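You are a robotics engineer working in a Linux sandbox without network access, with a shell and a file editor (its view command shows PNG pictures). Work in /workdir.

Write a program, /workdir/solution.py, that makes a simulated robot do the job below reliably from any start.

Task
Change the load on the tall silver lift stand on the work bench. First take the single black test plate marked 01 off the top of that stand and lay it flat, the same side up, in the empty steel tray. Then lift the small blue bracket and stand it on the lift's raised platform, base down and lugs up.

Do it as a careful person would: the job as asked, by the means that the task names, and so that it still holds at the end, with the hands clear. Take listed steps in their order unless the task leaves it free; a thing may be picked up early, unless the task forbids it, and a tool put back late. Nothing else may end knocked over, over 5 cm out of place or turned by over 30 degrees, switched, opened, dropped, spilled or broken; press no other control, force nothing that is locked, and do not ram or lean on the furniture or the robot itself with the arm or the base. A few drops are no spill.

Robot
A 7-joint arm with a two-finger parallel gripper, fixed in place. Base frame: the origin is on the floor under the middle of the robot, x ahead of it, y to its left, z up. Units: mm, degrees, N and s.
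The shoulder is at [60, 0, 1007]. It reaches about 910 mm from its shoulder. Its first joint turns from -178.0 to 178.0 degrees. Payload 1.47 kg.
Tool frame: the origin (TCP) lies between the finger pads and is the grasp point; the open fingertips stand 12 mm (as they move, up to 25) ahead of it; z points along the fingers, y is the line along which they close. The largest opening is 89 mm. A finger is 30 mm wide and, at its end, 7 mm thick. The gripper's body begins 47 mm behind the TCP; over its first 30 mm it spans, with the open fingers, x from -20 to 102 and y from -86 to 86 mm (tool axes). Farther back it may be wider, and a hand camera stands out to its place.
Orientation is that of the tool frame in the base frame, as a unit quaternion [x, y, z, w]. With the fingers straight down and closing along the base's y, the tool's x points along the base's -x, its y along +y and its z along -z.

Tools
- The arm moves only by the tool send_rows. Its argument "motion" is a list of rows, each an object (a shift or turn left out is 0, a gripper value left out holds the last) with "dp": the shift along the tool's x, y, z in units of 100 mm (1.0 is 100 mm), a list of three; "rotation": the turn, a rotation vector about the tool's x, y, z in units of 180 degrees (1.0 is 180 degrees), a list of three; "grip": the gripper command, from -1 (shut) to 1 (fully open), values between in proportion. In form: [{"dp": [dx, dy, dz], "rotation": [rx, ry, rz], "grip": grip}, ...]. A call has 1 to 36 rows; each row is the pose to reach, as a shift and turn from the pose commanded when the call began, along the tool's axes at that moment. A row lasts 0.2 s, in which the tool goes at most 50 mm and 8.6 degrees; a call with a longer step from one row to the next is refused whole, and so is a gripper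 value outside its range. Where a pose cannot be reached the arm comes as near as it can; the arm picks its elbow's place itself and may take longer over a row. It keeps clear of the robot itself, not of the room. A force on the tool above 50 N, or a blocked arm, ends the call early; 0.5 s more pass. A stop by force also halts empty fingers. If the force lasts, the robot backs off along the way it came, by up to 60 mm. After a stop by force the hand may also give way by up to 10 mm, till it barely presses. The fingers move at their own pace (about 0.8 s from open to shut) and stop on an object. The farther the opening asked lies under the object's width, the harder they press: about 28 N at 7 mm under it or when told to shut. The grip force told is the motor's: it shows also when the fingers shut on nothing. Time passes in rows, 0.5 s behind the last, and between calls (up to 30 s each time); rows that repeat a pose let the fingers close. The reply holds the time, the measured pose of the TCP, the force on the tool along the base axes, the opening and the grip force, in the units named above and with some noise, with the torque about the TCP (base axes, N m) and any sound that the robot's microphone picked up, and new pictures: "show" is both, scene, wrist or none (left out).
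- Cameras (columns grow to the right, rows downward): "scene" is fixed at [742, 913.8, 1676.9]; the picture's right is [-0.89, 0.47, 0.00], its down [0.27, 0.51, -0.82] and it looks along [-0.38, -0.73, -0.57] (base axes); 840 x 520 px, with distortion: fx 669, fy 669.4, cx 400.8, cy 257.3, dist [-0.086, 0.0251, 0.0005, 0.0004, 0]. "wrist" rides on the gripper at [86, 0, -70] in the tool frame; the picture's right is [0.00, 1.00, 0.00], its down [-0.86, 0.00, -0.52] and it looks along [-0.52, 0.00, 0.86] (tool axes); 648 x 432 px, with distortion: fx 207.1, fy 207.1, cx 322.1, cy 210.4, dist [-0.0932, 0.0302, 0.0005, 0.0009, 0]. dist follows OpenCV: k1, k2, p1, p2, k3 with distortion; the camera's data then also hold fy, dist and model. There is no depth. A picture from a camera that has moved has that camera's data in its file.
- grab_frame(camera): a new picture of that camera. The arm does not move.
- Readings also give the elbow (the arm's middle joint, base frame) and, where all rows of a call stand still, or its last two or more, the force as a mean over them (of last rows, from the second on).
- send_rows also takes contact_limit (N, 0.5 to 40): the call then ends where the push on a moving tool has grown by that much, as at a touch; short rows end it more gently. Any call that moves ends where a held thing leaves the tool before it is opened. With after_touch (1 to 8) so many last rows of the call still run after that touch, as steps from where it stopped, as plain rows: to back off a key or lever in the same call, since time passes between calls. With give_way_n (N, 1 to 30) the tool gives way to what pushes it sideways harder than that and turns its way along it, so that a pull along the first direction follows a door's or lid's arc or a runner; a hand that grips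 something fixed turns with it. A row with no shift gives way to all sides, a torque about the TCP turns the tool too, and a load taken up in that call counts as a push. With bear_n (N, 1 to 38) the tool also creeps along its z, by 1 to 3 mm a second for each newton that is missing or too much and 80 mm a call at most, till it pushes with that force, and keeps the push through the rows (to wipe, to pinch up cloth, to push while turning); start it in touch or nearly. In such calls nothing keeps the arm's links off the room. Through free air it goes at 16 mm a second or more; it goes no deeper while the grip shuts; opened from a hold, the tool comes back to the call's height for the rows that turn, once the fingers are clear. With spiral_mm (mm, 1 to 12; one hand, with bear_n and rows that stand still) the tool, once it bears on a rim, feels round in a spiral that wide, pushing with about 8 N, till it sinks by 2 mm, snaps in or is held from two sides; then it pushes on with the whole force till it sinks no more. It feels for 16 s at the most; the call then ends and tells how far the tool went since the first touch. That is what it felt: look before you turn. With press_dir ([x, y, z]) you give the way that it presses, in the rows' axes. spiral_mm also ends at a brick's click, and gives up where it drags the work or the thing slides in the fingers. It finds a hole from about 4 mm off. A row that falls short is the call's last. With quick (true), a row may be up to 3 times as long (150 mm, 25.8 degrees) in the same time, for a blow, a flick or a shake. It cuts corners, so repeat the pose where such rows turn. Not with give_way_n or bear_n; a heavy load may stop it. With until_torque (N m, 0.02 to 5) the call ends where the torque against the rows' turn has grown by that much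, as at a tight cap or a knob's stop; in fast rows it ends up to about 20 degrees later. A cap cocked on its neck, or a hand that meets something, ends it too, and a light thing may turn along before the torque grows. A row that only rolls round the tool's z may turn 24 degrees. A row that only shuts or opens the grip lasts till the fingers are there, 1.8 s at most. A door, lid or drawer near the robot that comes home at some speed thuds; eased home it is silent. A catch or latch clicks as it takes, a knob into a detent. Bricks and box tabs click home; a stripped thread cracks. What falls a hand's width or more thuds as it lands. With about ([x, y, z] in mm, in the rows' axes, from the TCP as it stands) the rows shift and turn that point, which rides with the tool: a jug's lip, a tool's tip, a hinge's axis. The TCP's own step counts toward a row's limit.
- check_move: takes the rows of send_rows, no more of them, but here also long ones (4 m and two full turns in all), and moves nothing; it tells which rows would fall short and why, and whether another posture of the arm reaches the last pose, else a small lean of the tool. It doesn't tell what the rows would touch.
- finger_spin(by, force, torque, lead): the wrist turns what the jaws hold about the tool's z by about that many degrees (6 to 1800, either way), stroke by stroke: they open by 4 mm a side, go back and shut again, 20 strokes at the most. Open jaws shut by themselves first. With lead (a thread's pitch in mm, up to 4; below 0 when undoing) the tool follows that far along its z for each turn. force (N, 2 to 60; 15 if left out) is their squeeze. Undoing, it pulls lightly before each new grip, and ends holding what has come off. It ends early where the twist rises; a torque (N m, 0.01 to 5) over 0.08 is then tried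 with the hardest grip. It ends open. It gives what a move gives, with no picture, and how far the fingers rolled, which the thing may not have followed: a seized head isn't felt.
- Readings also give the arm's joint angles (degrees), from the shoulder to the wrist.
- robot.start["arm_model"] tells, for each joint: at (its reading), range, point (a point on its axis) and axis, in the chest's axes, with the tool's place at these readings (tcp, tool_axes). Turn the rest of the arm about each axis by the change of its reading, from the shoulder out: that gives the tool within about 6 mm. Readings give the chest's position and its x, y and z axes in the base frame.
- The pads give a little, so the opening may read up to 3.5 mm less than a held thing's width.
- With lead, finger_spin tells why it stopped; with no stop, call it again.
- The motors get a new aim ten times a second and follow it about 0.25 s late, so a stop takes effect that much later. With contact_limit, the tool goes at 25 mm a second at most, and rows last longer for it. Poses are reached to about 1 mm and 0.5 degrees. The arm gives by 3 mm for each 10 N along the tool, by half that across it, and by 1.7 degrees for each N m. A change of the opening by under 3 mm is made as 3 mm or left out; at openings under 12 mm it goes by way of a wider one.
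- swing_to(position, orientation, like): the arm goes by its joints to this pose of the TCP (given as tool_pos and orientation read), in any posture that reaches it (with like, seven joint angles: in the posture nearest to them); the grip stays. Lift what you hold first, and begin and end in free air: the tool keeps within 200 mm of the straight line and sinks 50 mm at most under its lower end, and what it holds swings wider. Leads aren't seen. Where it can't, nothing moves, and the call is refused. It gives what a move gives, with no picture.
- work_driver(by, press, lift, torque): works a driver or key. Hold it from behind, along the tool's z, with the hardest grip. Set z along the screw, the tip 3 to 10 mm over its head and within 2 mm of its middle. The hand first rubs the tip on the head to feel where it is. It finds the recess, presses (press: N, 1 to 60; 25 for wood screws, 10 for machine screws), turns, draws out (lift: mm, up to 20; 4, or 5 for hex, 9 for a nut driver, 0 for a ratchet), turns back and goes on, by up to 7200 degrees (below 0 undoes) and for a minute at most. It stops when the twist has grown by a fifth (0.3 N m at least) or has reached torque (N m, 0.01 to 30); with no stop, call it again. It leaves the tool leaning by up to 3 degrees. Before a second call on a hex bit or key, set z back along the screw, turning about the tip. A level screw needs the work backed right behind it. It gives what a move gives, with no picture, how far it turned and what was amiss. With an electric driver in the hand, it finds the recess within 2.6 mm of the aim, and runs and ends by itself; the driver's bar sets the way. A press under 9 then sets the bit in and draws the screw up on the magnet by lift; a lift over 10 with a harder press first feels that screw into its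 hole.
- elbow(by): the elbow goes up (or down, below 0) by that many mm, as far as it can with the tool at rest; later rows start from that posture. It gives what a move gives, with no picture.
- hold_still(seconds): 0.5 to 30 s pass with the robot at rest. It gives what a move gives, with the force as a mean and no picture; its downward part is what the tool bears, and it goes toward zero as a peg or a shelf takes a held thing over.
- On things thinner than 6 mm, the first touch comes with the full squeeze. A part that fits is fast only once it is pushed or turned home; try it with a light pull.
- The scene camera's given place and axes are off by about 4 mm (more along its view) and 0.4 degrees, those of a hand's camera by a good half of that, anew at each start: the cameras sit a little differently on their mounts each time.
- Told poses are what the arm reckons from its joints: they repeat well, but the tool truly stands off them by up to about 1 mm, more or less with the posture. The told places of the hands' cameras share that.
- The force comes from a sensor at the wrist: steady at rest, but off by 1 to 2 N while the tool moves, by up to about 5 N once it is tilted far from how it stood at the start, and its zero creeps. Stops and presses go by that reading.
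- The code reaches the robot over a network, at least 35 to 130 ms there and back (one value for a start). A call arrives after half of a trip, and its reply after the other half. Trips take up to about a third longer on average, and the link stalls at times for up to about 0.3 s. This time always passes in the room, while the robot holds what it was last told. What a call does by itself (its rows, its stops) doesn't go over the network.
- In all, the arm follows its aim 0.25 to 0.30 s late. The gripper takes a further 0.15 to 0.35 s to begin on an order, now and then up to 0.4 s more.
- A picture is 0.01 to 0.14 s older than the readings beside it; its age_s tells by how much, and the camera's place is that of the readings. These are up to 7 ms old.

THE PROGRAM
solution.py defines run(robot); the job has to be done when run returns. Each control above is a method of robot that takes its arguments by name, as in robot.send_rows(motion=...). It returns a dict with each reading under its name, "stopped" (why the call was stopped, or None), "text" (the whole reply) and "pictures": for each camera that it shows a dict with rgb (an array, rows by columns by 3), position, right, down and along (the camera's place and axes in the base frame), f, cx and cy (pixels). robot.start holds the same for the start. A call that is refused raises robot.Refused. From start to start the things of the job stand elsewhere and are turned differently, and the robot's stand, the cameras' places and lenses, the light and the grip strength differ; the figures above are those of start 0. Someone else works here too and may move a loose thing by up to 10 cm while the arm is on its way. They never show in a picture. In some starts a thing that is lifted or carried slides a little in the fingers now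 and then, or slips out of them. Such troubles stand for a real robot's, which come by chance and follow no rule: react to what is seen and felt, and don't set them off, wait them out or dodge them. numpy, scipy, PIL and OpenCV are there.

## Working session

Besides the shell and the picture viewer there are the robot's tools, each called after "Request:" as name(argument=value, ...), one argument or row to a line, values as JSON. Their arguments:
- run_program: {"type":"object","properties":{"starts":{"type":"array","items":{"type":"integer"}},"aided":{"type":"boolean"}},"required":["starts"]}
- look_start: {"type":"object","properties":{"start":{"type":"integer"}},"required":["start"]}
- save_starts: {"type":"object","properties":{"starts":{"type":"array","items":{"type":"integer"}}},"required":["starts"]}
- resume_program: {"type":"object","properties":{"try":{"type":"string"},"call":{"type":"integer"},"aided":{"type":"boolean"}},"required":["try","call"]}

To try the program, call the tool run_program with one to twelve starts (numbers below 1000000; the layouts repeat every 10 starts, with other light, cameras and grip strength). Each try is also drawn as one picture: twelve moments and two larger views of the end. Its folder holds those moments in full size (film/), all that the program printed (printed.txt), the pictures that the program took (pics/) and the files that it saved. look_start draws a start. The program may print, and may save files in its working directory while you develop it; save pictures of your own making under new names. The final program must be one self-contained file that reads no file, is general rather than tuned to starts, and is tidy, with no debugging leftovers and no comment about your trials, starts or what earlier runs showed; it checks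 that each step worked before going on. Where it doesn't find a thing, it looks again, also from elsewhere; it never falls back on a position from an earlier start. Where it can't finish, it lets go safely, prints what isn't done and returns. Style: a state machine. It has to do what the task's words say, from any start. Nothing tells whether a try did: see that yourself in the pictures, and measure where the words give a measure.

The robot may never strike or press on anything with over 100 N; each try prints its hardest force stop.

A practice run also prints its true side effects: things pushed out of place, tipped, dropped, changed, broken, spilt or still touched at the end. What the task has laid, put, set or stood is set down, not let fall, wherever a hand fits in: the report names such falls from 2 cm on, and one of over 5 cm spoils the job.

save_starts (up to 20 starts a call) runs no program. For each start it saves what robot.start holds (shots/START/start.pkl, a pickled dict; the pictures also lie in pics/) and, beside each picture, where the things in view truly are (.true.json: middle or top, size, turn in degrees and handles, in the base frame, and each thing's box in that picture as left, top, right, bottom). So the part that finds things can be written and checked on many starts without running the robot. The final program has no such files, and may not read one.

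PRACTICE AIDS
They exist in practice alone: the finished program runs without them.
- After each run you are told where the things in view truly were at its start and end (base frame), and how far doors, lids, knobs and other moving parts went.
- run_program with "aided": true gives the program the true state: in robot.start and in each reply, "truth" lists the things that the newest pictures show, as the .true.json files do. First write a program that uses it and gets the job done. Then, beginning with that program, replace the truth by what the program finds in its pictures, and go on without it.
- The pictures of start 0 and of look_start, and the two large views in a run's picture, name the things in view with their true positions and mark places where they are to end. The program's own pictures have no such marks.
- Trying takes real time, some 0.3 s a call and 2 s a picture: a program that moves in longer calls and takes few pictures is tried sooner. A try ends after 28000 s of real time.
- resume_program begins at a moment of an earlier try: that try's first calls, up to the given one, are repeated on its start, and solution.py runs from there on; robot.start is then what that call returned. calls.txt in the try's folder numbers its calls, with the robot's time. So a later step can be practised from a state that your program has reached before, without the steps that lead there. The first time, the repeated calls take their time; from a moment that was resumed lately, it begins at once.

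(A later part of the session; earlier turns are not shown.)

View /tmp/s152.png

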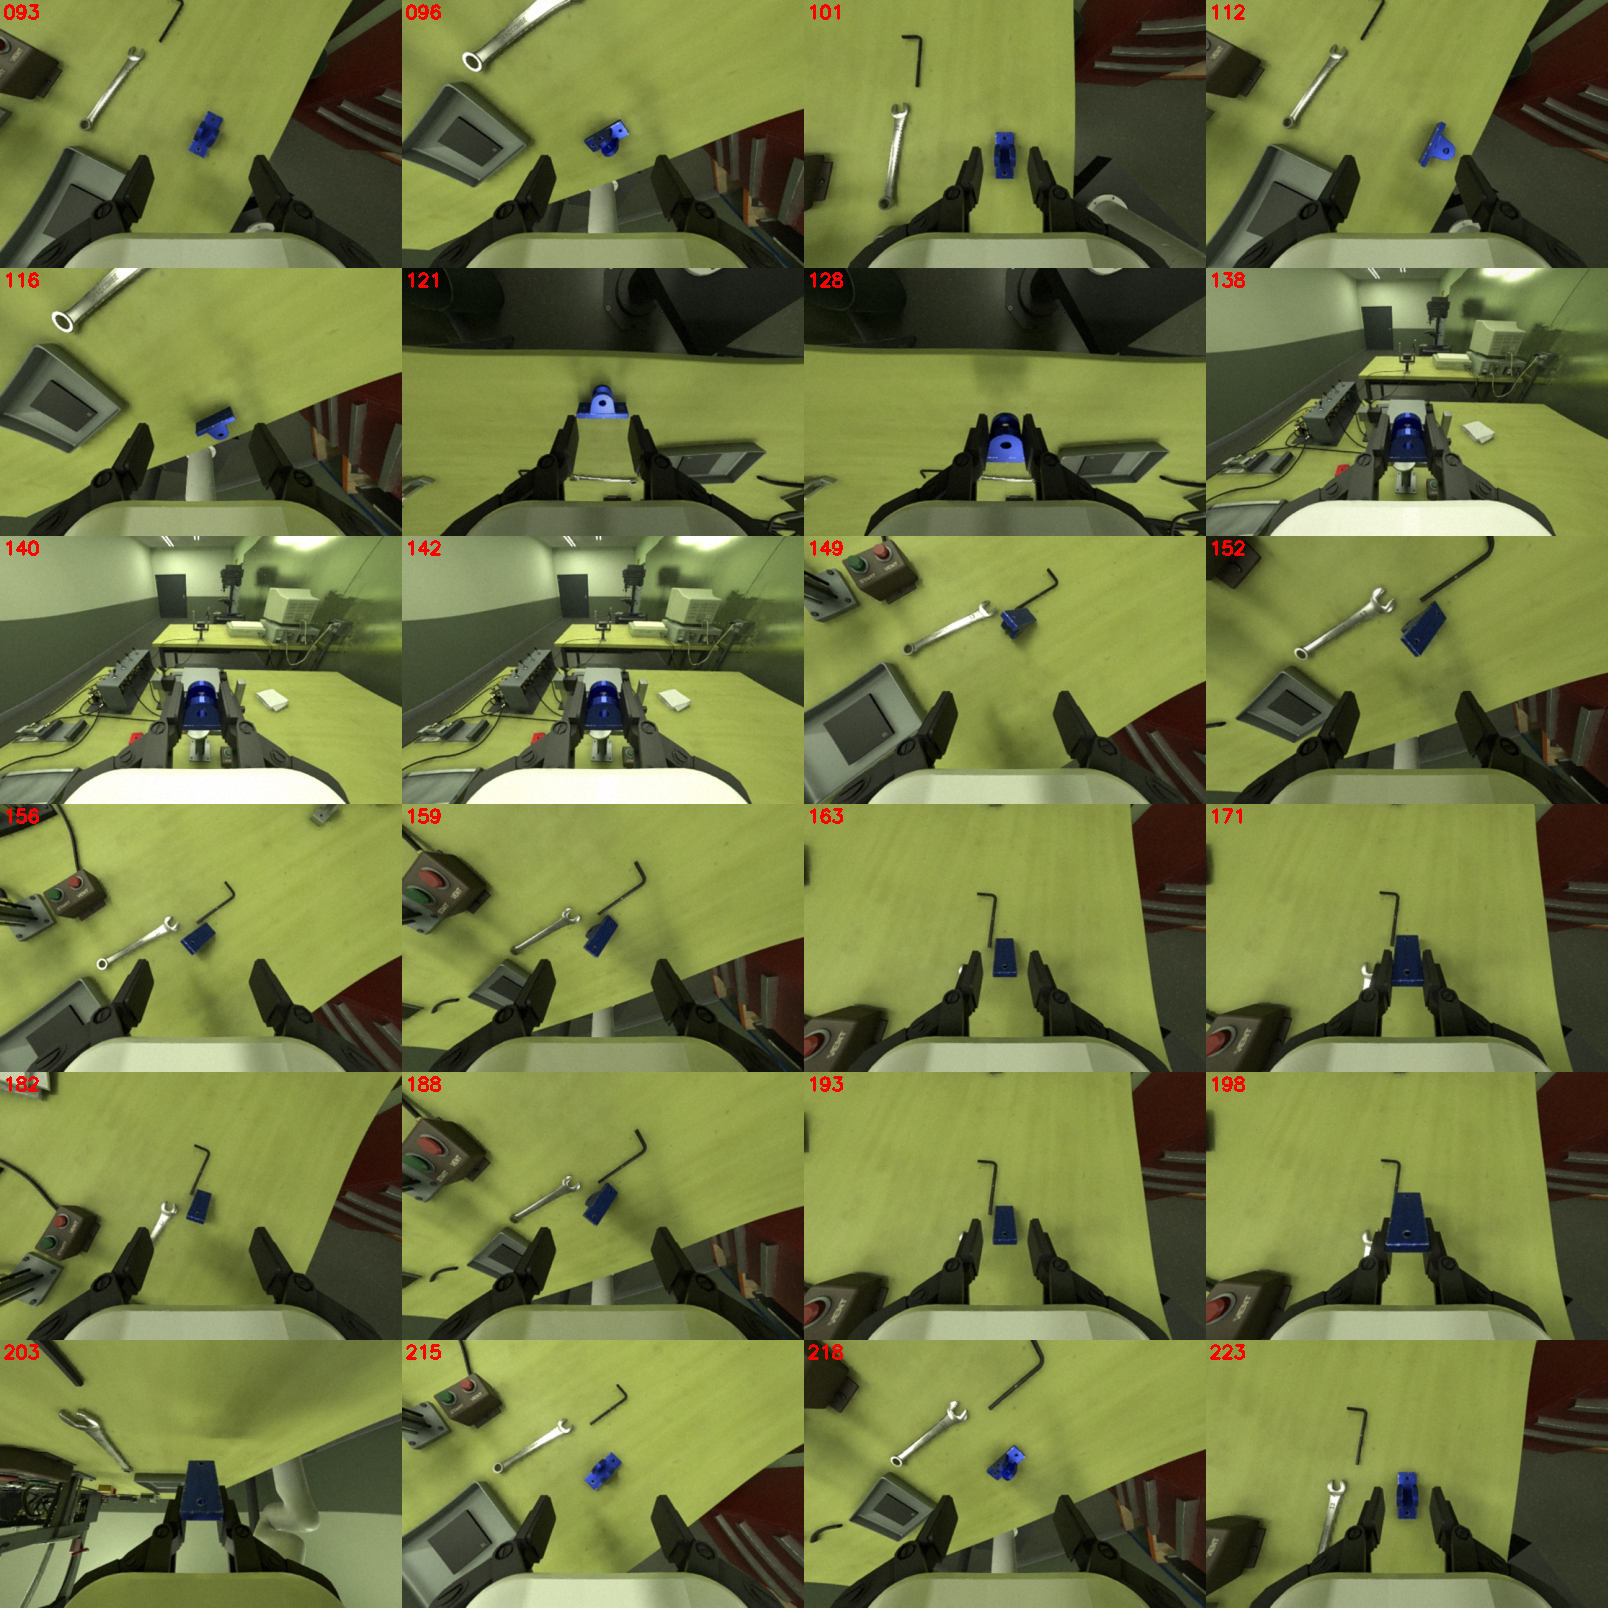

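```bash
cd /workdir && cat dev/p2_vision.py
```

```text
# ---------------------------------------------------------------- vision

class View:
    """One picture, its colours scaled so that the bench is (1, 1, 1), with its camera."""

    def __init__(self, picture, offset=(0, 0, 0)):
        self.axes = np.array([picture['right'], picture['down'], picture['along']], float)
        self.origin = np.array(picture['position'], float) + np.array(offset) @ self.axes
        self.focus = np.array([picture['f'], picture.get('fy', picture['f'])], float)
        self.centre = np.array([picture['cx'], picture['cy']], float)
        self.lens = np.array(picture.get('dist', np.zeros(5)), float)

        rgb = cv2.GaussianBlur(np.asarray(picture['rgb'], np.float32), (0, 0), 0.6)
        red, green, blue = cv2.split(rgb)
        level = (red + green) / 2
        wood = (level > 80) & (blue < 0.65 * level) & (blue > 0.35 * level) & (abs(green - 1.08 * red) < 0.17 * level)
        self.colour = rgb / (np.median(rgb[wood], axis=0) if wood.any() else np.float32([155, 165, 80]))
        red, green, blue = cv2.split(self.colour)
        self.light = (red + green) / 2
        self.yellow = (self.light - 0.6 * blue) / 0.4          # bench 1, grey 0, blue below 0
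        self.warmth = self.yellow + 2 * self.light             # lowest for what is dark blue
        self.bench = (self.yellow > 0.55 * self.light + 0.03) & (abs(green - red) < 0.13 * self.light + 0.02)
        self.blue = self.yellow < -0.35 * self.light - 0.15
        self.visible = np.ones(self.light.shape, bool)

    def within(self, frame):
        """The same view, for poses given in another frame."""
        other = copy.copy(self)
        other.axes, other.origin = self.axes @ frame[:3, :3], (self.origin - frame[:3, 3]) @ frame[:3, :3]
        return other

    def local(self, points):
        return (points - self.origin) @ self.axes.T

    def project(self, points):
        local = self.local(points)
        x, y = np.moveaxis(np.clip(local[..., :2] / np.maximum(local[..., 2:], 1.0), -3, 3), -1, 0)
        k1, k2, p1, p2, k3 = self.lens
        r2 = x * x + y * y
        gain = 1 + r2 * (k1 + r2 * (k2 + r2 * k3))
        bent = np.stack([x * gain + 2 * p1 * x * y + p2 * (r2 + 2 * x * x),
                         y * gain + 2 * p2 * x * y + p1 * (r2 + 2 * y * y)], -1)
        return bent * self.focus + self.centre

    def locate(self, patch, z):
        """The place on the level z that the middle of a patch of the picture shows, and the patch's area there."""
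        pixel = np.argwhere(patch).mean(0)[::-1]
        flat = cv2.undistortPoints(((pixel - self.centre) / self.focus)[None, None], np.eye(3), self.lens)[0, 0]
        ray = np.append(flat, 1) @ self.axes
        depth = (z - self.origin[2]) / min(ray[2], -1e-6)
        return self.origin + depth * ray, patch.sum() * (depth / self.focus[0]) ** 2 / np.linalg.norm(ray)

    def sample(self, image, pixels):
        """An image's values at a 2-D array of pixel positions; 0 outside of the picture."""
        return cv2.remap(image.astype(np.float32, copy=False), pixels.astype(np.float32), None, cv2.INTER_LINEAR)

    def rim(self, points, spacing):
        """Points round the outline of a convex part, about spacing pixels apart, and the way it runs there."""
        local = self.local(points)
        flat = local[:, :2] / np.maximum(local[:, 2:], 1.0)
        order = cv2.convexHull(flat.astype(np.float32), returnPoints=False)[:, 0]
        along, ways = [], []
        for a, b in zip(order, np.roll(order, -1)):
            count = int(np.clip(np.linalg.norm(flat[b] - flat[a]) * self.focus[0] / spacing + 0.5, 1, 80))
            way = points[b] - points[a]
            along.append(points[a] + np.outer((np.arange(count) + 0.5) / count, way))
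            ways.append(np.tile(way / max(np.linalg.norm(way), 1e-6), (count, 1)))
        return np.vstack(along), np.vstack(ways)

    def silhouette(self, shape, pose, grow=0):
        mask = np.zeros(self.light.shape, np.uint8)
        for part in shape:
            pixels = self.project(self.rim(apply(pose, part), 1.5)[0])
            cv2.fillPoly(mask, [np.round(pixels * 8).astype(np.int32)], 1, shift=3)
        return cv2.dilate(mask, np.ones((2 * grow + 1,) * 2, np.uint8)) > 0

    def hide(self, shape, pose, grow):
        self.visible &= ~self.silhouette(shape, pose, grow)

    def outline(self, shape, pose):
        """Points on a shape's outline, in its own frame, with their pixels and outward normals."""
        rims = [self.rim(apply(pose, part), 3.0) for part in shape]
        polygons = [self.project(points).astype(np.float32) for points, _ in rims]
        found = []
        for index, (points, ways) in enumerate(rims):
            pixels = self.project(points)
            runs = self.project(points + 0.2 * ways) - pixels
            normals = np.c_[runs[:, 1], -runs[:, 0]] / np.maximum(np.linalg.norm(runs, axis=1), 1e-9)[:, None]
            outer = np.array([all(cv2.pointPolygonTest(polygon, tuple(pixel), False) < 0
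                                  for other, polygon in enumerate(polygons) if other != index)
                              for pixel in pixels + normals])
            found.append(np.c_[apply(np.linalg.inv(pose), points), pixels, normals][outer if outer.any() else [0]])
        return np.split(np.vstack(found), [3, 5], axis=1)

    def edges(self, pixels, normals, reach, cue):
        """Offset and strength of the best edge along each normal; strength -1 where the place is hidden."""
        steps = np.arange(-reach - 0.5, reach + 0.75, 0.5)
        lines = pixels[:, None] + steps[:, None] * normals[:, None]
        along = normals[:, None, ::-1] * (1, -1)
        values = np.mean([self.sample(getattr(self, cue), lines + k * along) for k in (-2, 0, 2)], axis=0)
        rise = values[:, 2:] - values[:, :-2]
        if cue == 'colour':
            rise = np.linalg.norm(rise, axis=-1) / np.sqrt(3)
        free = self.sample(self.visible, lines) > 0.99
        rise = np.where(free[:, 2:] & free[:, :-2], rise, 0)
        steps = steps[1:-1]
        peak = (rise[:, 1:-1] >= rise[:, :-2]) & (rise[:, 1:-1] > rise[:, 2:])
        merit = np.sqrt(np.maximum(rise[:, 1:-1], 0)) * peak * np.exp(-(steps[1:-1] / reach) ** 2)
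        best, rows = merit.argmax(1) + 1, np.arange(len(rise))
        before, top, after = (rise[rows, best + k] for k in (-1, 0, 1))
        offsets = steps[best] + 0.25 * (after - before) / np.maximum(2 * top - before - after, 1e-6)
        strength = np.where(merit.max(1) > 0, top, 0)
        return np.clip(offsets, -reach, reach), np.where(free[:, len(steps) // 2 + 1], strength, -1)


def level_grid(middle, reach, cell, z):
    """Points of a square grid on a level; rows run along y, columns along x."""
    steps = np.arange(-reach, reach + cell / 2, cell)
    x, y = np.meshgrid(middle[0] + steps, middle[1] + steps)
    return np.dstack([x, y, np.full_like(x, z)])


# How far a fit may shift along and turn about the axes of its frame.
SLIDING = np.array([50, 50, 0, 0, 0, 20.0])
LEVEL = np.array([50, 50, 30, 0, 0, 20.0])
LOOSE = np.array([50, 50, 30, 20, 20, 20.0])
BETWEEN_PADS = np.array([3, 0, 3, 0, 3, 0.0])
FAINTEST_EDGE = {'light': 0.02, 'colour': 0.02, 'yellow': 0.08, 'warmth': 0.1}


@dataclass
class Fit:
    pose: np.ndarray
    support: float     # share of the visible outline that lies on an edge
    seen: float        # share of the outline that is visible, in the best view

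    def good(self, support=0.7, seen=0.35):
        return self.support >= support and self.seen >= seen


def fit_outline(shape, pose, views, cue, freedom, reach=8.0):
    """Moves a shape until its outline lies on the edges in the views, looking up to reach pixels away."""
    free = np.flatnonzero(freedom)
    total = np.zeros(len(free))
    for span in np.maximum(reach * np.array([1, 1, 0.7, 0.7, 0.5, 0.35, 0.25, 0, 0]), 2.0):
        matrix, vector = np.diag(freedom[free] ** -2.0), -total * freedom[free] ** -2.0
        for view in views:
            points, pixels, normals = view.outline(shape, pose)
            offsets, strength = view.edges(pixels, normals, span, cue)
            weights = np.clip(strength / (4 * FAINTEST_EDGE[cue]), 0, 1) / (1 + (offsets / (0.35 * span)) ** 2)
            rates = np.column_stack([
                ((view.project(apply(nudged(pose, 0.1 * np.eye(6)[k]), points)) - pixels) * normals).sum(1) / 0.1
                for k in free])
            matrix += rates.T @ (rates * weights[:, None])
            vector += rates.T @ (offsets * weights)
        change = np.zeros(6)
        change[free] = np.linalg.solve(matrix, vector)
        total += change[free]
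        pose = nudged(pose, change)
    on_edge, seen = [], []
    for view in views:
        offsets, strength = view.edges(*view.outline(shape, pose)[1:], 3.0, cue)
        on_edge.extend(((abs(offsets) < 1.5) & (strength > FAINTEST_EDGE[cue]))[strength >= 0])
        seen.append(np.mean(strength >= 0))
    return Fit(pose, np.mean(on_edge or [0]), max(seen))


def mount_offset(picture, tool, opening):
    """How far the hand camera sits off its told place, judged by the fingertips in its picture, or None."""
    view = View(picture)
    view.hide(finger_pair(opening, 34, (9, 14), (-45, -19)) + finger_pair(opening, 34, (-4, 14), (-45, -30)), tool, 3)
    fit = Fit(tool, 0, 0)
    for reach in (10, 3):
        fit = fit_outline(finger_pair(opening, 29, (0.3, 7.8), (-40, -1.7)), fit.pose, [view], 'light',
                          np.array([3, 3, 3, 0, 0, 0.0]), reach)
    return view.axes @ (tool - fit.pose)[:3, 3] if fit.good(0.75) else None


def rectangle_scores(view, size, cue, grid, yaws):
    """For each yaw and place, how well a rectangle with a plain top that is not bench matches the view."""
    cell = grid[0, 1, 0] - grid[0, 0, 0]
    pixels = view.project(grid)
    seen = cv2.erode(np.float32(view.sample(view.visible, pixels) > 0.99), np.ones((3, 3), np.uint8))
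    image = cv2.GaussianBlur(view.sample(getattr(view, cue), pixels), (0, 0), 0.8)
    gx, gy = (np.atleast_3d(cv2.Sobel(image, -1, *order, scale=1 / 8)) for order in ((1, 0), (0, 1)))
    xx, yy, xy = (gx * gx).mean(2), (gy * gy).mean(2), (gx * gy).mean(2)
    edge = (xx + yy) / (xx + yy + FAINTEST_EDGE[cue] ** 2) * seen
    double_angle = (xx - yy + 2j * xy) / (xx + yy + 1e-9) * edge
    unfit = np.maximum(edge, view.sample(view.bench, pixels) * seen)

    half = np.array(size) / 2
    window = level_grid((0, 0), cell * np.ceil(np.hypot(*half) / cell + 2), cell, 0)
    scores = []
    for yaw in yaws:
        u, v = np.moveaxis(abs(window @ turn('z', yaw)[:3, :2]) - half, -1, 0)
        ends, sides = np.exp(-(u / cell) ** 2) * (v < 0), np.exp(-(v / cell) ** 2) * (u < 0)
        inside = np.float32((u < -3 * cell) & (v < -3 * cell))
        across = np.float32((double_angle * np.exp(-2j * np.radians(yaw))).real)
        length = np.maximum(cv2.filter2D(seen, -1, ends + sides), 0.7 * (ends + sides).sum())
        area = np.maximum(cv2.filter2D(seen, -1, inside), 10)
        scores.append(cv2.filter2D(across, -1, ends - sides) / length - cv2.filter2D(unfit, -1, inside) / area)
    return np.array(scores)


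def peaks(values, grid, least, spacing):
    """The cells of the few highest values over a grid that are above least and spacing apart."""
    values, cells = values.copy(), []
    while len(cells) < 3 and values.max() > least:
        cells.append(np.unravel_index(values.argmax(), values.shape))
        values[np.linalg.norm(grid - grid[cells[-1]], axis=-1) < spacing] = -np.inf
    return cells


def match_rectangles(views, size, cue, planes, reach):
    """The best matches in all views together, as (score, pose), for a rectangle in the x-y plane of some poses."""
    grid = level_grid((0, 0), reach, min(size) / 28, 0)
    yaws = range(0, 90 if size[0] == size[1] else 180, 5)
    matches = []
    for plane in planes:
        scores = np.mean([rectangle_scores(view.within(plane), size, cue, grid, yaws) for view in views], axis=0)
        best, turned = scores.max(0), scores.argmax(0)
        matches += [(best[cell], plane @ shift(*grid[cell]) @ turn('z', yaws[turned[cell]]))
                    for cell in peaks(best, grid, 0.15, min(size) / 2)]
    return sorted(matches, key=lambda match: -match[0])[:9]


def find_rectangle(shape, size, views, cue, freedom, planes, reach):
    """The pose of a flat rectangular thing whose top lies about in one of the planes, or None."""
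    top = np.vstack(shape)[:, 2].max()
    fits = [(score, fit_outline(shape, pose @ shift(z=-top), views, cue, freedom, 6.0))
            for score, pose in match_rectangles(views, size, cue, planes, reach)]
    found = [(score + fit.support, fit.pose) for score, fit in fits
             if fit.good(0.68, 0.5) and score + fit.support > 1.1]
    return max(found, key=lambda item: item[0])[1] if found else None


def dark_spots(views, middle, reach):
    """Places on the level of middle where a dark patch, about as large as the plate, lies among lighter things."""
    grid = level_grid(middle, reach, 5.0, middle[2])
    dark, seen = np.sum([[view.sample(image, view.project(grid))
                          for image in ((view.light < 0.5) & ~view.blue & view.visible, view.visible)]
                         for view in views], axis=0)
    inner, outer = (cv2.blur(dark, (size, size)) / np.maximum(cv2.blur(seen, (size, size)), 0.5) for size in (11, 31))
    return [grid[cell] for cell in peaks(inner - outer, grid, 0.35, PLATE_SIZE)]


def shows_mark(view, pose):
    """Whether the face of the plate that is turned to the camera bears the white number in a corner."""
    side = np.sign((view.origin - pose[:3, 3]) @ pose[:3, 2])
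    grid = level_grid((0, 0), 37, 0.5, side * PLATE_THICK / 2)
    pixels = view.project(apply(pose, grid))
    face = view.sample(view.light, pixels)
    ground = cv2.morphologyEx(cv2.GaussianBlur(face, (0, 0), 1.5), cv2.MORPH_OPEN, np.ones((25, 25), np.uint8))
    corners = (abs(grid[..., :2]).min(-1) > 20) & (abs(grid[..., :2]).max(-1) < 36)
    writing = (face - ground > 0.09) & corners & (view.sample(view.visible, pixels) > 0.99)
    return writing.sum() > 40


def blue_spots(view, z):
    """Places on a level where a patch of blue, about as large as the bracket, lies clear of other things."""
    count, labels, stats, _ = cv2.connectedComponentsWithStats(
        cv2.morphologyEx(np.uint8(view.blue & view.visible), cv2.MORPH_CLOSE, np.ones((3, 3), np.uint8)))
    patches = [view.locate(labels == label, z) for label in range(1, count) if stats[label, cv2.CC_STAT_AREA] >= 25]
    return [spot for spot, area in patches if 500 < area < 4500 and view.local(spot)[2] < 1500]


def bracket_patches(views, pose):
    """For each view that shows it, the bracket's silhouette at a pose and the blue near it."""
    for view in views:
        body = view.silhouette(BRACKET_SHAPE, pose) & view.visible
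        if body.sum() > 30:
            yield view, body, view.silhouette([block((-50, 50), (-30, 30), (-12, 50))], pose) & view.visible & view.blue


def blue_overlap(views, pose):
    """Intersection over union of the bracket's silhouette and the blue near it, as a mean over the views."""
    return np.mean([(body & blue).sum() / (body | blue).sum() for _, body, blue in bracket_patches(views, pose)] or 0)


def centred_on_blue(views, pose, z):
    """A pose shifted along the level z so that the bracket's silhouette and the blue near it have the same middle."""
    shifts = [view.locate(blue, z)[0] - view.locate(body, z)[0]
              for view, body, blue in bracket_patches(views, pose) if blue.any()]
    return shift(*np.mean(shifts or [np.zeros(3)], axis=0)) @ pose


# The ways in which the bracket can lie: on its base, on its side, or on its lugs and one end.
BRACKET_LIES = [(np.eye(4), 180), (turn('x', 90), 360), (turn('y', 134.5), 360)]


def match_bracket(views, spot, z):
    """The lie of the bracket near a spot on the level z that explains the views best, as (overlap, pose)."""
    overlap, fits = functools.partial(blue_overlap, views), []
    for orientation, period in BRACKET_LIES:
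        guesses = [shift(*spot[:2]) @ resting(BRACKET_SHAPE, turn('z', yaw) @ orientation, z)
                   for yaw in range(0, period, 20)]
        lying = max((fit_outline(BRACKET_SHAPE, centred_on_blue(views, guess, z + 17), views, 'warmth', SLIDING).pose
                     for guess in sorted(guesses, key=overlap, reverse=True)[:period // 90]), key=overlap)
        propped = fit_outline(BRACKET_SHAPE, lying, views, 'warmth', LOOSE).pose
        fits += [(overlap(lying), lying), (overlap(propped) - 0.04, propped)]
    return max(fits, key=lambda item: item[0])
```

```bash
cd /workdir && cat dev/p3_models.py
```

```text
# ---------------------------------------------------------------- the arm and the room

class Arm:
    """Kinematics for many postures at once."""

    def __init__(self, start):
        model = start['arm_model']
        chest, tool = shift(*start['chest position']), shift(*model['tcp'])
        chest[:3, :3], tool[:3, :3] = np.transpose(start['chest axes']), np.transpose(model['tool_axes'])
        self.tool = chest @ tool
        self.tool[:3, :3] = Rotation.from_matrix(self.tool[:3, :3]).as_matrix()
        self.points = apply(chest, np.array(model['point'], float))
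        self.axes = np.array(model['axis']) @ chest[:3, :3].T
        self.axes /= np.linalg.norm(self.axes, axis=1, keepdims=True)
        self.zero = np.array(model['at'], float)
        self.low, self.high = np.array(model['range'], float).T
        self.low[3] = 35.0                                     # keeps the elbow from stretching out
        self.shoulder = self.points[1]

    def forward(self, joints):
        """The tool's poses, and a point on and the direction of each joint's axis."""
        frames = np.tile(np.eye(4), (len(joints), 1, 1))
        points, axes = [], []
        for point, axis, angles in zip(self.points, self.axes, np.radians(joints - self.zero).T):
            points.append(frames[:, :3, :3] @ point + frames[:, :3, 3])
            axes.append(frames[:, :3, :3] @ axis)
            step = np.tile(np.eye(4), (len(joints), 1, 1))
            step[:, :3, :3] = Rotation.from_rotvec(np.outer(angles, axis)).as_matrix()
            step[:, :3, 3] = point - step[:, :3, :3] @ point
            frames = frames @ step
        return frames @ self.tool, np.stack(points, 1), np.stack(axes, 1)

    def strain(self, joints):
        """Cost of each joint's angle: high near its limits, and for an elbow or wrist turned aside."""
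        margin = np.maximum(np.minimum(joints - self.low, self.high - joints), 0)
        return 2 * np.exp(-margin / 10) + (joints / 90) ** 2 * np.array([0, 0, 0.6, 0, 0.1, 0, 0])

    def solve(self, poses, joints, rounds):
        """Postures near the given ones that reach the poses, and whether each does so within the limits."""
        for left in range(rounds, -1, -1):
            tools, points, axes = self.forward(joints)
            twist = Rotation.from_matrix(poses[:, :3, :3] @ np.swapaxes(tools[:, :3, :3], 1, 2)).as_rotvec()
            error = np.c_[(poses - tools)[:, :3, 3] / 250, twist]
            if left == 0:
                break
            rates = np.concatenate([np.cross(axes, tools[:, None, :3, 3] - points) / 250, axes], 2)
            ease = np.clip(self.strain(joints - 1) - self.strain(joints + 1), -0.05, 0.05) * (left > 3)
            wanted = error - (ease[:, None] @ rates)[:, 0]
            gains = np.linalg.solve(np.swapaxes(rates, 1, 2) @ rates + 1e-3 * np.eye(6), wanted[..., None])
            step = np.degrees(ease + (rates @ gains)[..., 0])
            joints = joints + step * 25 / np.maximum(abs(step).max(1, keepdims=True), 25)
            joints[:, ::2] = (joints[:, ::2] + 180) % 360 - 180
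            joints[:, 1::2] = np.clip(joints[:, 1::2], self.low[1::2], self.high[1::2])
        inside = np.minimum(joints - self.low, self.high - joints).min(1) > 5
        return joints, inside & (abs(error).max(1) < 0.01)

    def seeds(self, poses):
        """Postures to start from, several for each pose: the elbow up and the wrist in different ways."""
        wrists = list(itertools.product((0, 90, 170, -90), (60, -60)))
        joints = np.array([[heading(pose[:3, 3] - 200 * pose[:3, 2] - self.shoulder), 0, 0, 110, *wrist, 0]
                           for pose in poses for wrist in wrists], float)
        left = np.swapaxes(self.forward(joints)[0][:, :3, :3], 1, 2) @ np.repeat(poses, len(wrists), 0)[:, :3, :3]
        joints[:, 6] = np.degrees(np.arctan2(left[:, 1, 0] - left[:, 0, 1], left[:, 0, 0] + left[:, 1, 1]))
        return joints.reshape(len(poses), len(wrists), 7)

    def follow(self, poses, joints):
        """The postures on straight ways through poses, or None where the arm cannot follow them smoothly."""
        path = [joints]
        for start, end in zip(poses, poses[1:]):
            length, angle = distance(start, end)
            for pose in between(start, end, np.linspace(0, 1, int(max(length / 20, angle / 7)) + 2)):
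                solved, reached = self.solve(pose[None], path[-1][None], 5)
                if not reached[0] or abs(solved[0] - path[-1]).max() > 60:
                    return None
                path.append(solved[0])

    def raised(self, joints):
        """A posture with the same wrist, but with the elbow up and the hand drawn in and high."""
        wrist = self.forward(joints[None])[1][0, 5]
        return np.r_[heading(wrist - self.shoulder), -25, 0, 90, joints[4:]]

    def spheres(self, joints):
        """Centres and radii of spheres that cover the arm from the hand's flange to the elbow."""
        tools, points, _ = self.forward(joints)
        elbow, wrist = points[:, 3:4], points[:, 5:6]
        forearm = wrist + np.linspace(0, 1, 6)[:, None] * (elbow - wrist)
        flange = apply(tools, np.array([[0, 0, -150.0], [0, 0, -200], [0, 0, -247]]))
        return np.concatenate([flange, forearm], 1), np.array([52, 52, 55] + [65] * 6)


@functools.lru_cache(maxsize=None)
def hand_spheres(opening):
    """Points that fill the hand, and the room that each of them needs."""
    fingers = np.vstack([filled(part, 5) for part in finger_shape(opening)])
    rest = np.vstack([filled(part, 15) for part in hand_shape(opening)])
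    return np.vstack([fingers, rest]), np.r_[np.zeros(len(fingers)), np.full(len(rest), 4.0)]


class Room:
    """What is known of the bench: the lift, the tray, and where other things lie."""
    CELL, REACH = 3.0, 900.0

    def __init__(self, shoulder):
        self.shoulder = shoulder
        self.facing = 0.0                              # the direction in which the work lies
        self.lift = self.tray = None
        self.mishaps = []                              # poses of the tool where picking or putting went wrong
        self.grid = level_grid(shoulder, self.REACH, self.CELL, BENCH_Z)
        self.seen = np.zeros(self.grid.shape[:2], bool)
        self.bare = np.zeros_like(self.seen)
        self.heights = np.zeros(self.seen.shape)
        self.edge = 0.0                                # how far the bench's front edge lies before the lift

    @property
    def middle(self):
        """The middle of the part of the bench that the arm works on."""
        return np.r_[self.shoulder[:2] + polar(400, self.facing), BENCH_Z]

    def nearest_first(self, spots):
        """Those of some spots that lie in that part of the bench, from its middle outward."""
        return sorted((spot for spot in spots if np.linalg.norm(spot - self.middle) < 500),
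                      key=lambda spot: np.linalg.norm(spot - self.middle))

    def set_lift(self, platform):
        """Takes a level pose on the platform's top, of which any side may face the robot."""
        self.facing, yaw = heading(platform[:3, 3] - self.shoulder), heading(platform[:3, 0])
        self.lift = shift(*platform[:3, 3]) @ turn('z', yaw + 90 * np.round((self.facing - yaw) / 90))

    def at_lift(self, pose):
        return self.lift is not None and bool(np.linalg.norm((pose - self.lift)[:3, 3]) < 90)

    def tray_margin(self, points):
        """How far points lie inside of the tray's outer edge."""
        return (np.array(TRAY_SIZE) / 2 - abs(apply(np.linalg.inv(self.tray), points)[..., :2])).min(-1)

    def level_at(self, spot):
        """Height of the surface that a thing at this spot would lie on."""
        if self.at_lift(shift(*spot)):
            return self.lift[2, 3]
        return BENCH_Z + TRAY_FLOOR * (self.tray is not None and self.tray_margin(spot[None])[0] > 0)

    def forget(self):
        self.seen[:] = self.bare[:] = False

    def note(self, view):
        pixels = view.project(self.grid)
        visible = view.sample(view.visible, pixels) > 0.99
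        self.seen |= visible
        self.bare |= visible & (view.sample(view.bench, pixels) > 0.99)

    def face_bench(self):
        """Takes the work to lie toward the near part of the bench."""
        offsets = (self.grid - self.shoulder)[..., :2]
        near = np.uint8(self.bare & (np.linalg.norm(offsets, axis=-1) < 600))
        self.facing = heading(offsets[cv2.morphologyEx(near, cv2.MORPH_OPEN, self.disc(70)) > 0].sum(0))

    def cells(self, points):
        index = np.round((points[..., :2] - self.grid[0, 0, :2]) / self.CELL).astype(int)
        return np.clip(index, 0, len(self.grid) - 1)

    def footprint(self, shape, pose, grow):
        mask = np.zeros(self.seen.shape, np.uint8)
        cv2.fillConvexPoly(mask, cv2.convexHull(np.int32(self.cells(apply(pose, np.vstack(shape))))), 1)
        return cv2.dilate(mask, self.disc(2 * grow)) > 0

    def disc(self, diameter):
        return cv2.getStructuringElement(cv2.MORPH_ELLIPSE, (int(diameter / self.CELL) // 2 * 2 + 1,) * 2)

    def update(self, shape, pose, thin_things=True):
        """Makes the height map, without the thing in hand. Other things are taken to be the taller the wider."""
        self.bare |= self.footprint(shape, pose, 6) & (pose[2, 3] < BENCH_Z + 60)
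        if self.tray is not None:
            self.bare |= self.footprint(TRAY_SHAPE, self.tray, 9)
        self.find_edge()
        things = np.uint8(self.seen & ~self.bare & (self.inland(self.grid) > 15))
        self.heights[:] = 0
        for width, height in ((6, 9 * thin_things), (24, 45), (100, 120)):
            self.heights[cv2.morphologyEx(things, cv2.MORPH_OPEN, self.disc(width)) > 0] = height
        if self.tray is not None:
            margin = self.tray_margin(self.grid)
            self.heights[margin > -4] = TRAY_RIM
            self.heights[margin > 6] = TRAY_FLOOR

    def find_edge(self):
        """Takes the front edge to be the line across the lift's front that best parts the bench from all else."""
        along, across = np.moveaxis(apply(np.linalg.inv(self.lift), self.grid)[..., :2], -1, 0)
        counted = self.seen & (along < 0) & (abs(across) < 400)
        gains = np.bincount(np.int32(-along[counted]), np.where(self.bare[counted], 1, -1), 1)
        self.edge = np.cumsum(gains).argmax()

    def inland(self, points):
        """How far points lie behind the bench's front edge."""
        return (points - self.lift[:3, 3]) @ self.lift[:3, 0] + self.edge

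    def over_bench(self, poses):
        return bool(np.all(self.inland(poses[..., :3, 3]) > 30))

    def mishaps_at(self, tool):
        return sum(np.linalg.norm((tool - other)[:3, 3]) < 25 and abs(tool[:3, 1] @ other[:3, 1]) > 0.9
                   for other in self.mishaps)

    def clearance(self, points, radii):
        """For each set of spheres, the least gap to the bench, the things on it and the lift."""
        column, row = np.moveaxis(self.cells(points), -1, 0)
        gaps = points[..., 2] - BENCH_Z - self.heights[row, column]
        if self.lift is not None:
            local = apply(np.linalg.inv(self.lift), points)
            near = abs(local[..., :2]).max(-1) < 220
            for low, high in LIFT_BOXES:
                outside = np.maximum(low - local[near], local[near] - high)
                gaps[near] = np.minimum(gaps[near], np.linalg.norm(np.maximum(outside, 0), axis=1)
                                        + np.minimum(outside.max(1), 0))
        return (gaps - radii).min(-1)

    def free_spots(self, near):
        """A few well separated places on the bare bench, handy for the arm and not far from a given one."""
        room = cv2.distanceTransform(np.uint8(self.bare & (self.heights == 0)), cv2.DIST_L2, 5) * self.CELL
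        radius = np.linalg.norm((self.grid - self.shoulder)[..., :2], axis=-1)
        merit = np.minimum(room, 110) - 0.25 * abs(radius - 440) - 0.1 * np.linalg.norm(self.grid - near, axis=-1)
        return [self.grid[cell] for cell in peaks(np.where(room < 62, -np.inf, merit), self.grid, -np.inf, 80)]

    def gate_over(self, pose):
        """A pose over a low one that is high enough to travel from, and out from under the lift."""
        gate = shift(z=max(0.0, TRAVEL_Z - pose[2, 3])) @ pose
        if self.lift is not None and pose[2, 3] < TRAVEL_Z - 20:
            away = (pose - self.lift)[:2, 3]
            gate[:2, 3] += away * max(0.0, 210 / np.linalg.norm(away) - 1)
        return gate

    def approach(self, tool, back=0.0):
        """The poses passed on the way to a grip: the gate, out in the open, and the hover over it or that far back."""
        up = np.array([0, 0, 1.0]) - tool[2, 1] * tool[:3, 1]
        if self.at_lift(tool):
            hover = shift(*32 * up) @ tool
            return shift(*-125 * self.lift[:3, 0] + (0, 0, 10)) @ hover, hover
        hover = shift(*65 * up - back * np.cross(up, tool[:3, 1])) @ tool
        return self.gate_over(hover), hover


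# ---------------------------------------------------------------- the two loads

@dataclass
class Grip:
    tool: np.ndarray       # the tool's pose in the load's frame
    width: float
    opening: float         # before and after the hold
    cost: float


def pad_points(tool, width):
    return apply(tool, filled(finger_shape(width)[0], 1.0))


def plate_grips():
    """Grips on two opposite edges; the farther the fingertips reach past the plate, the safer the hold."""
    grips = []
    for tilt, depth, off in itertools.product((*range(-60, 30, 15), *range(30, 66, 5)), (12, 6, -0.4), (0, -18, 18)):
        pad = pad_points(leaning(0, tilt), PLATE_SIZE)
        rise = -PLATE_THICK / 2 - depth - pad[:, 2].min()
        touching = abs(pad[:, 2] + rise) < PLATE_THICK / 2
        tool = shift(off - pad[touching, 0].mean(), 0, rise) @ leaning(0, tilt)
        cost = 0.2 / np.sqrt(touching.mean()) + 0.25 * (12 - depth) + abs(tilt) / 60 + abs(off) / 12
        grips += [Grip(turn('x', flip) @ turn('z', yaw) @ tool, PLATE_SIZE, 85.8, cost)
                  for flip in (0, 180) for yaw in range(0, 360, 90)]
    return grips


def bracket_grips():
    """Grips that close on the faces of the lugs or, less gladly, on other parts of the bracket."""
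    def faces(x, y, z):
        return (z < 24.5) & (abs(x) < 15) | (np.hypot(x, z - 24.5) < 13.5)

    def flanks(x, y, z):
        return (z < 23) & (abs(abs(y) - 10.5) < 3.5) & (not np.any((z < 10) & (abs(y) < 16)))

    def ends(x, y, z):
        return (abs(z - 4) < 4) & (abs(y) < 14)

    def crowns(x, y, z):
        return (abs(x) < 4) & (abs(abs(y) - 10.5) < 3.5)

    kinds = [(faces, shift(z=23), 28, 0), (flanks, shift(z=26) @ turn('z', 90), 32, 1.5),
             (ends, shift(z=4) @ turn('z', 90), 70, 3), (crowns, shift(z=19) @ turn('x', 90), 38, 3)]
    grips = []
    for (touching, aim, width, cost), tilt, depth in itertools.product(
            kinds, (*range(-170, 181, 10), 35, 45, 55), (14, 10, 5, 0)):
        tool = aim @ leaning(0, tilt) @ shift(z=depth - fingertip_z(width))
        share = touching(*pad_points(tool, width).T).mean()
        if share > 0.02:
            cost += 0.5 / np.sqrt(share) + abs(tilt) / 60 + (14 - depth) / 15
            grips += [Grip(turn('z', yaw) @ tool, width, width + 16, cost) for yaw in (0, 180)]
    return grips


class Load:
    """What is known of a thing that is to be moved."""

    def __init__(self, grips):
        self.grips = grips
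        self.pose = None
        self.leads = []            # places to look for it, the likeliest first
        self.handled = False       # the fingers have closed on it
        self.set_down = False      # it was last let go of where it belongs
        self.reseatings = 0        # how often it was found there without that


class Plate(Load):
    """Its origin is its middle, and its z axis comes out of the marked face."""
    name = 'the test plate'
    task = 'lay the test plate in the tray, the same side up'
    shape, size, cue = PLATE_SHAPE, (PLATE_SIZE, PLATE_SIZE), 'colour'

    def __init__(self):
        super().__init__(plate_grips())

    def sightings(self, views, room):
        planes = [shift(*room.middle + (0, 0, height)) for height in (6, 18)]
        flat = [pose[:3, 3] for score, pose in match_rectangles(views, self.size, self.cue, planes, 450) if score > 0.4]
        return flat + room.nearest_first(dark_spots(views, room.middle + (0, 0, 15), 450))

    def locate(self, views, middle):
        """Looks for the plate near a place on a surface, first lying there and then leaning on something."""
        lying = [shift(*middle + (0, 0, height)) for height in (5, 12, 20)]
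        pose = find_rectangle(self.shape, self.size, views, self.cue, LOOSE, lying, 170)
        if pose is not None or middle[2] > TRAVEL_Z:
            return pose
        leaning_planes = [shift(*spot[:2], middle[2] + 5 + polar(40, tilt)[1]) @ turn('z', azimuth) @ turn('y', tilt)
                          for spot in dark_spots(views, middle + (0, 0, 20), 170)
                          for tilt in (22, 45) for azimuth in range(0, 360, 45)]
        return find_rectangle(self.shape, self.size, views, self.cue, LOOSE, leaning_planes, 90)

    def recognise(self, views, spot, room):
        if room.at_lift(shift(*spot)) and fit_outline(PLATFORM_SHAPE, room.lift, views, 'colour', SLIDING, 3).good(0.8):
            return None            # the platform is bare
        pose = self.locate(views, np.r_[spot[:2], room.level_at(spot)])
        if pose is None:
            return None
        level = room.level_at(pose[:3, 3])
        flat = shift(*pose[:2, 3], level + PLATE_THICK / 2) @ turn('z', heading(pose[:3, 0]))
        flat, free = (fit_outline(self.shape, guess, views, self.cue, freedom, 4)
                      for guess, freedom in ((flat, SLIDING), (pose, LOOSE)))
        pose = flat.pose if flat.support > free.support - (0.2 if room.at_lift(pose) else 0.04) else free.pose
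        if not -5 < lowest(self.shape, pose) - level < 50:
            return None
        if any(shows_mark(view, pose) for view in views):
            return pose
        return pose @ turn('x', 180) if pose[2, 3] > level + 1 else None

    def seat(self, room):
        return room.tray

    def goals(self, room):
        return [(room.tray @ shift(x, 0, TRAY_FLOOR + PLATE_THICK / 2) @ turn('z', yaw), abs(x) / 60)
                for x in (0, -30, 30) for yaw in range(0, 360, 90)]

    def halfway_lies(self):
        """Ways to put it down for a new grip: face up, or else on an edge, leaning so as to settle face up."""
        return [[resting(self.shape, np.eye(4), 0)],
                [shift(x=35) @ resting(self.shape, turn('y', 76) @ turn('z', yaw), 0) for yaw in range(0, 360, 90)]]

    def is_placed(self, room):
        return (slope(self.pose) < 4 and room.tray_margin(apply(self.pose, self.shape[0])).min() > 0
                and self.pose[2, 3] < BENCH_Z + TRAY_FLOOR + PLATE_THICK + 2)


class Bracket(Load):
    """Its origin is the middle of its base's underside; x runs along the base and z toward the lugs."""
    name = 'the blue bracket'
    task = "stand the blue bracket on the lift's platform"
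    shape, cue = BRACKET_SHAPE, 'warmth'

    def __init__(self):
        super().__init__(bracket_grips())

    def sightings(self, views, room):
        return room.nearest_first([spot for view in views for spot in blue_spots(view, BENCH_Z + 17)])

    def recognise(self, views, spot, room):
        level = room.level_at(spot)
        spots = [min(found, key=lambda other: np.linalg.norm(other - spot))
                 for found in (blue_spots(view, level + 17) for view in views) if found]
        if not spots or np.linalg.norm(np.mean(spots, 0) - spot) > 250:
            return None
        spot = np.mean(spots, 0)
        overlap, pose = match_bracket(views, spot, room.level_at(spot))
        return pose if overlap > 0.58 else None

    def seat(self, room):
        return room.lift

    def goals(self, room):
        return [(room.lift @ turn('z', yaw), 0.0) for yaw in range(0, 360, 90)]

    def halfway_lies(self):
        """Ways to put it down for a new grip: on its base, or so near to that that it settles there."""
        return [[np.eye(4)], [resting(self.shape, turn('y', tilt), 0) for tilt in (-50, -35, -20, 20, 35, 50)]]

    def is_placed(self, room):
        x, y, z = difference(room.lift, self.pose)[0]
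        return slope(self.pose) < 8 and max(abs(x), abs(y)) < 18 and abs(z) < 6
```

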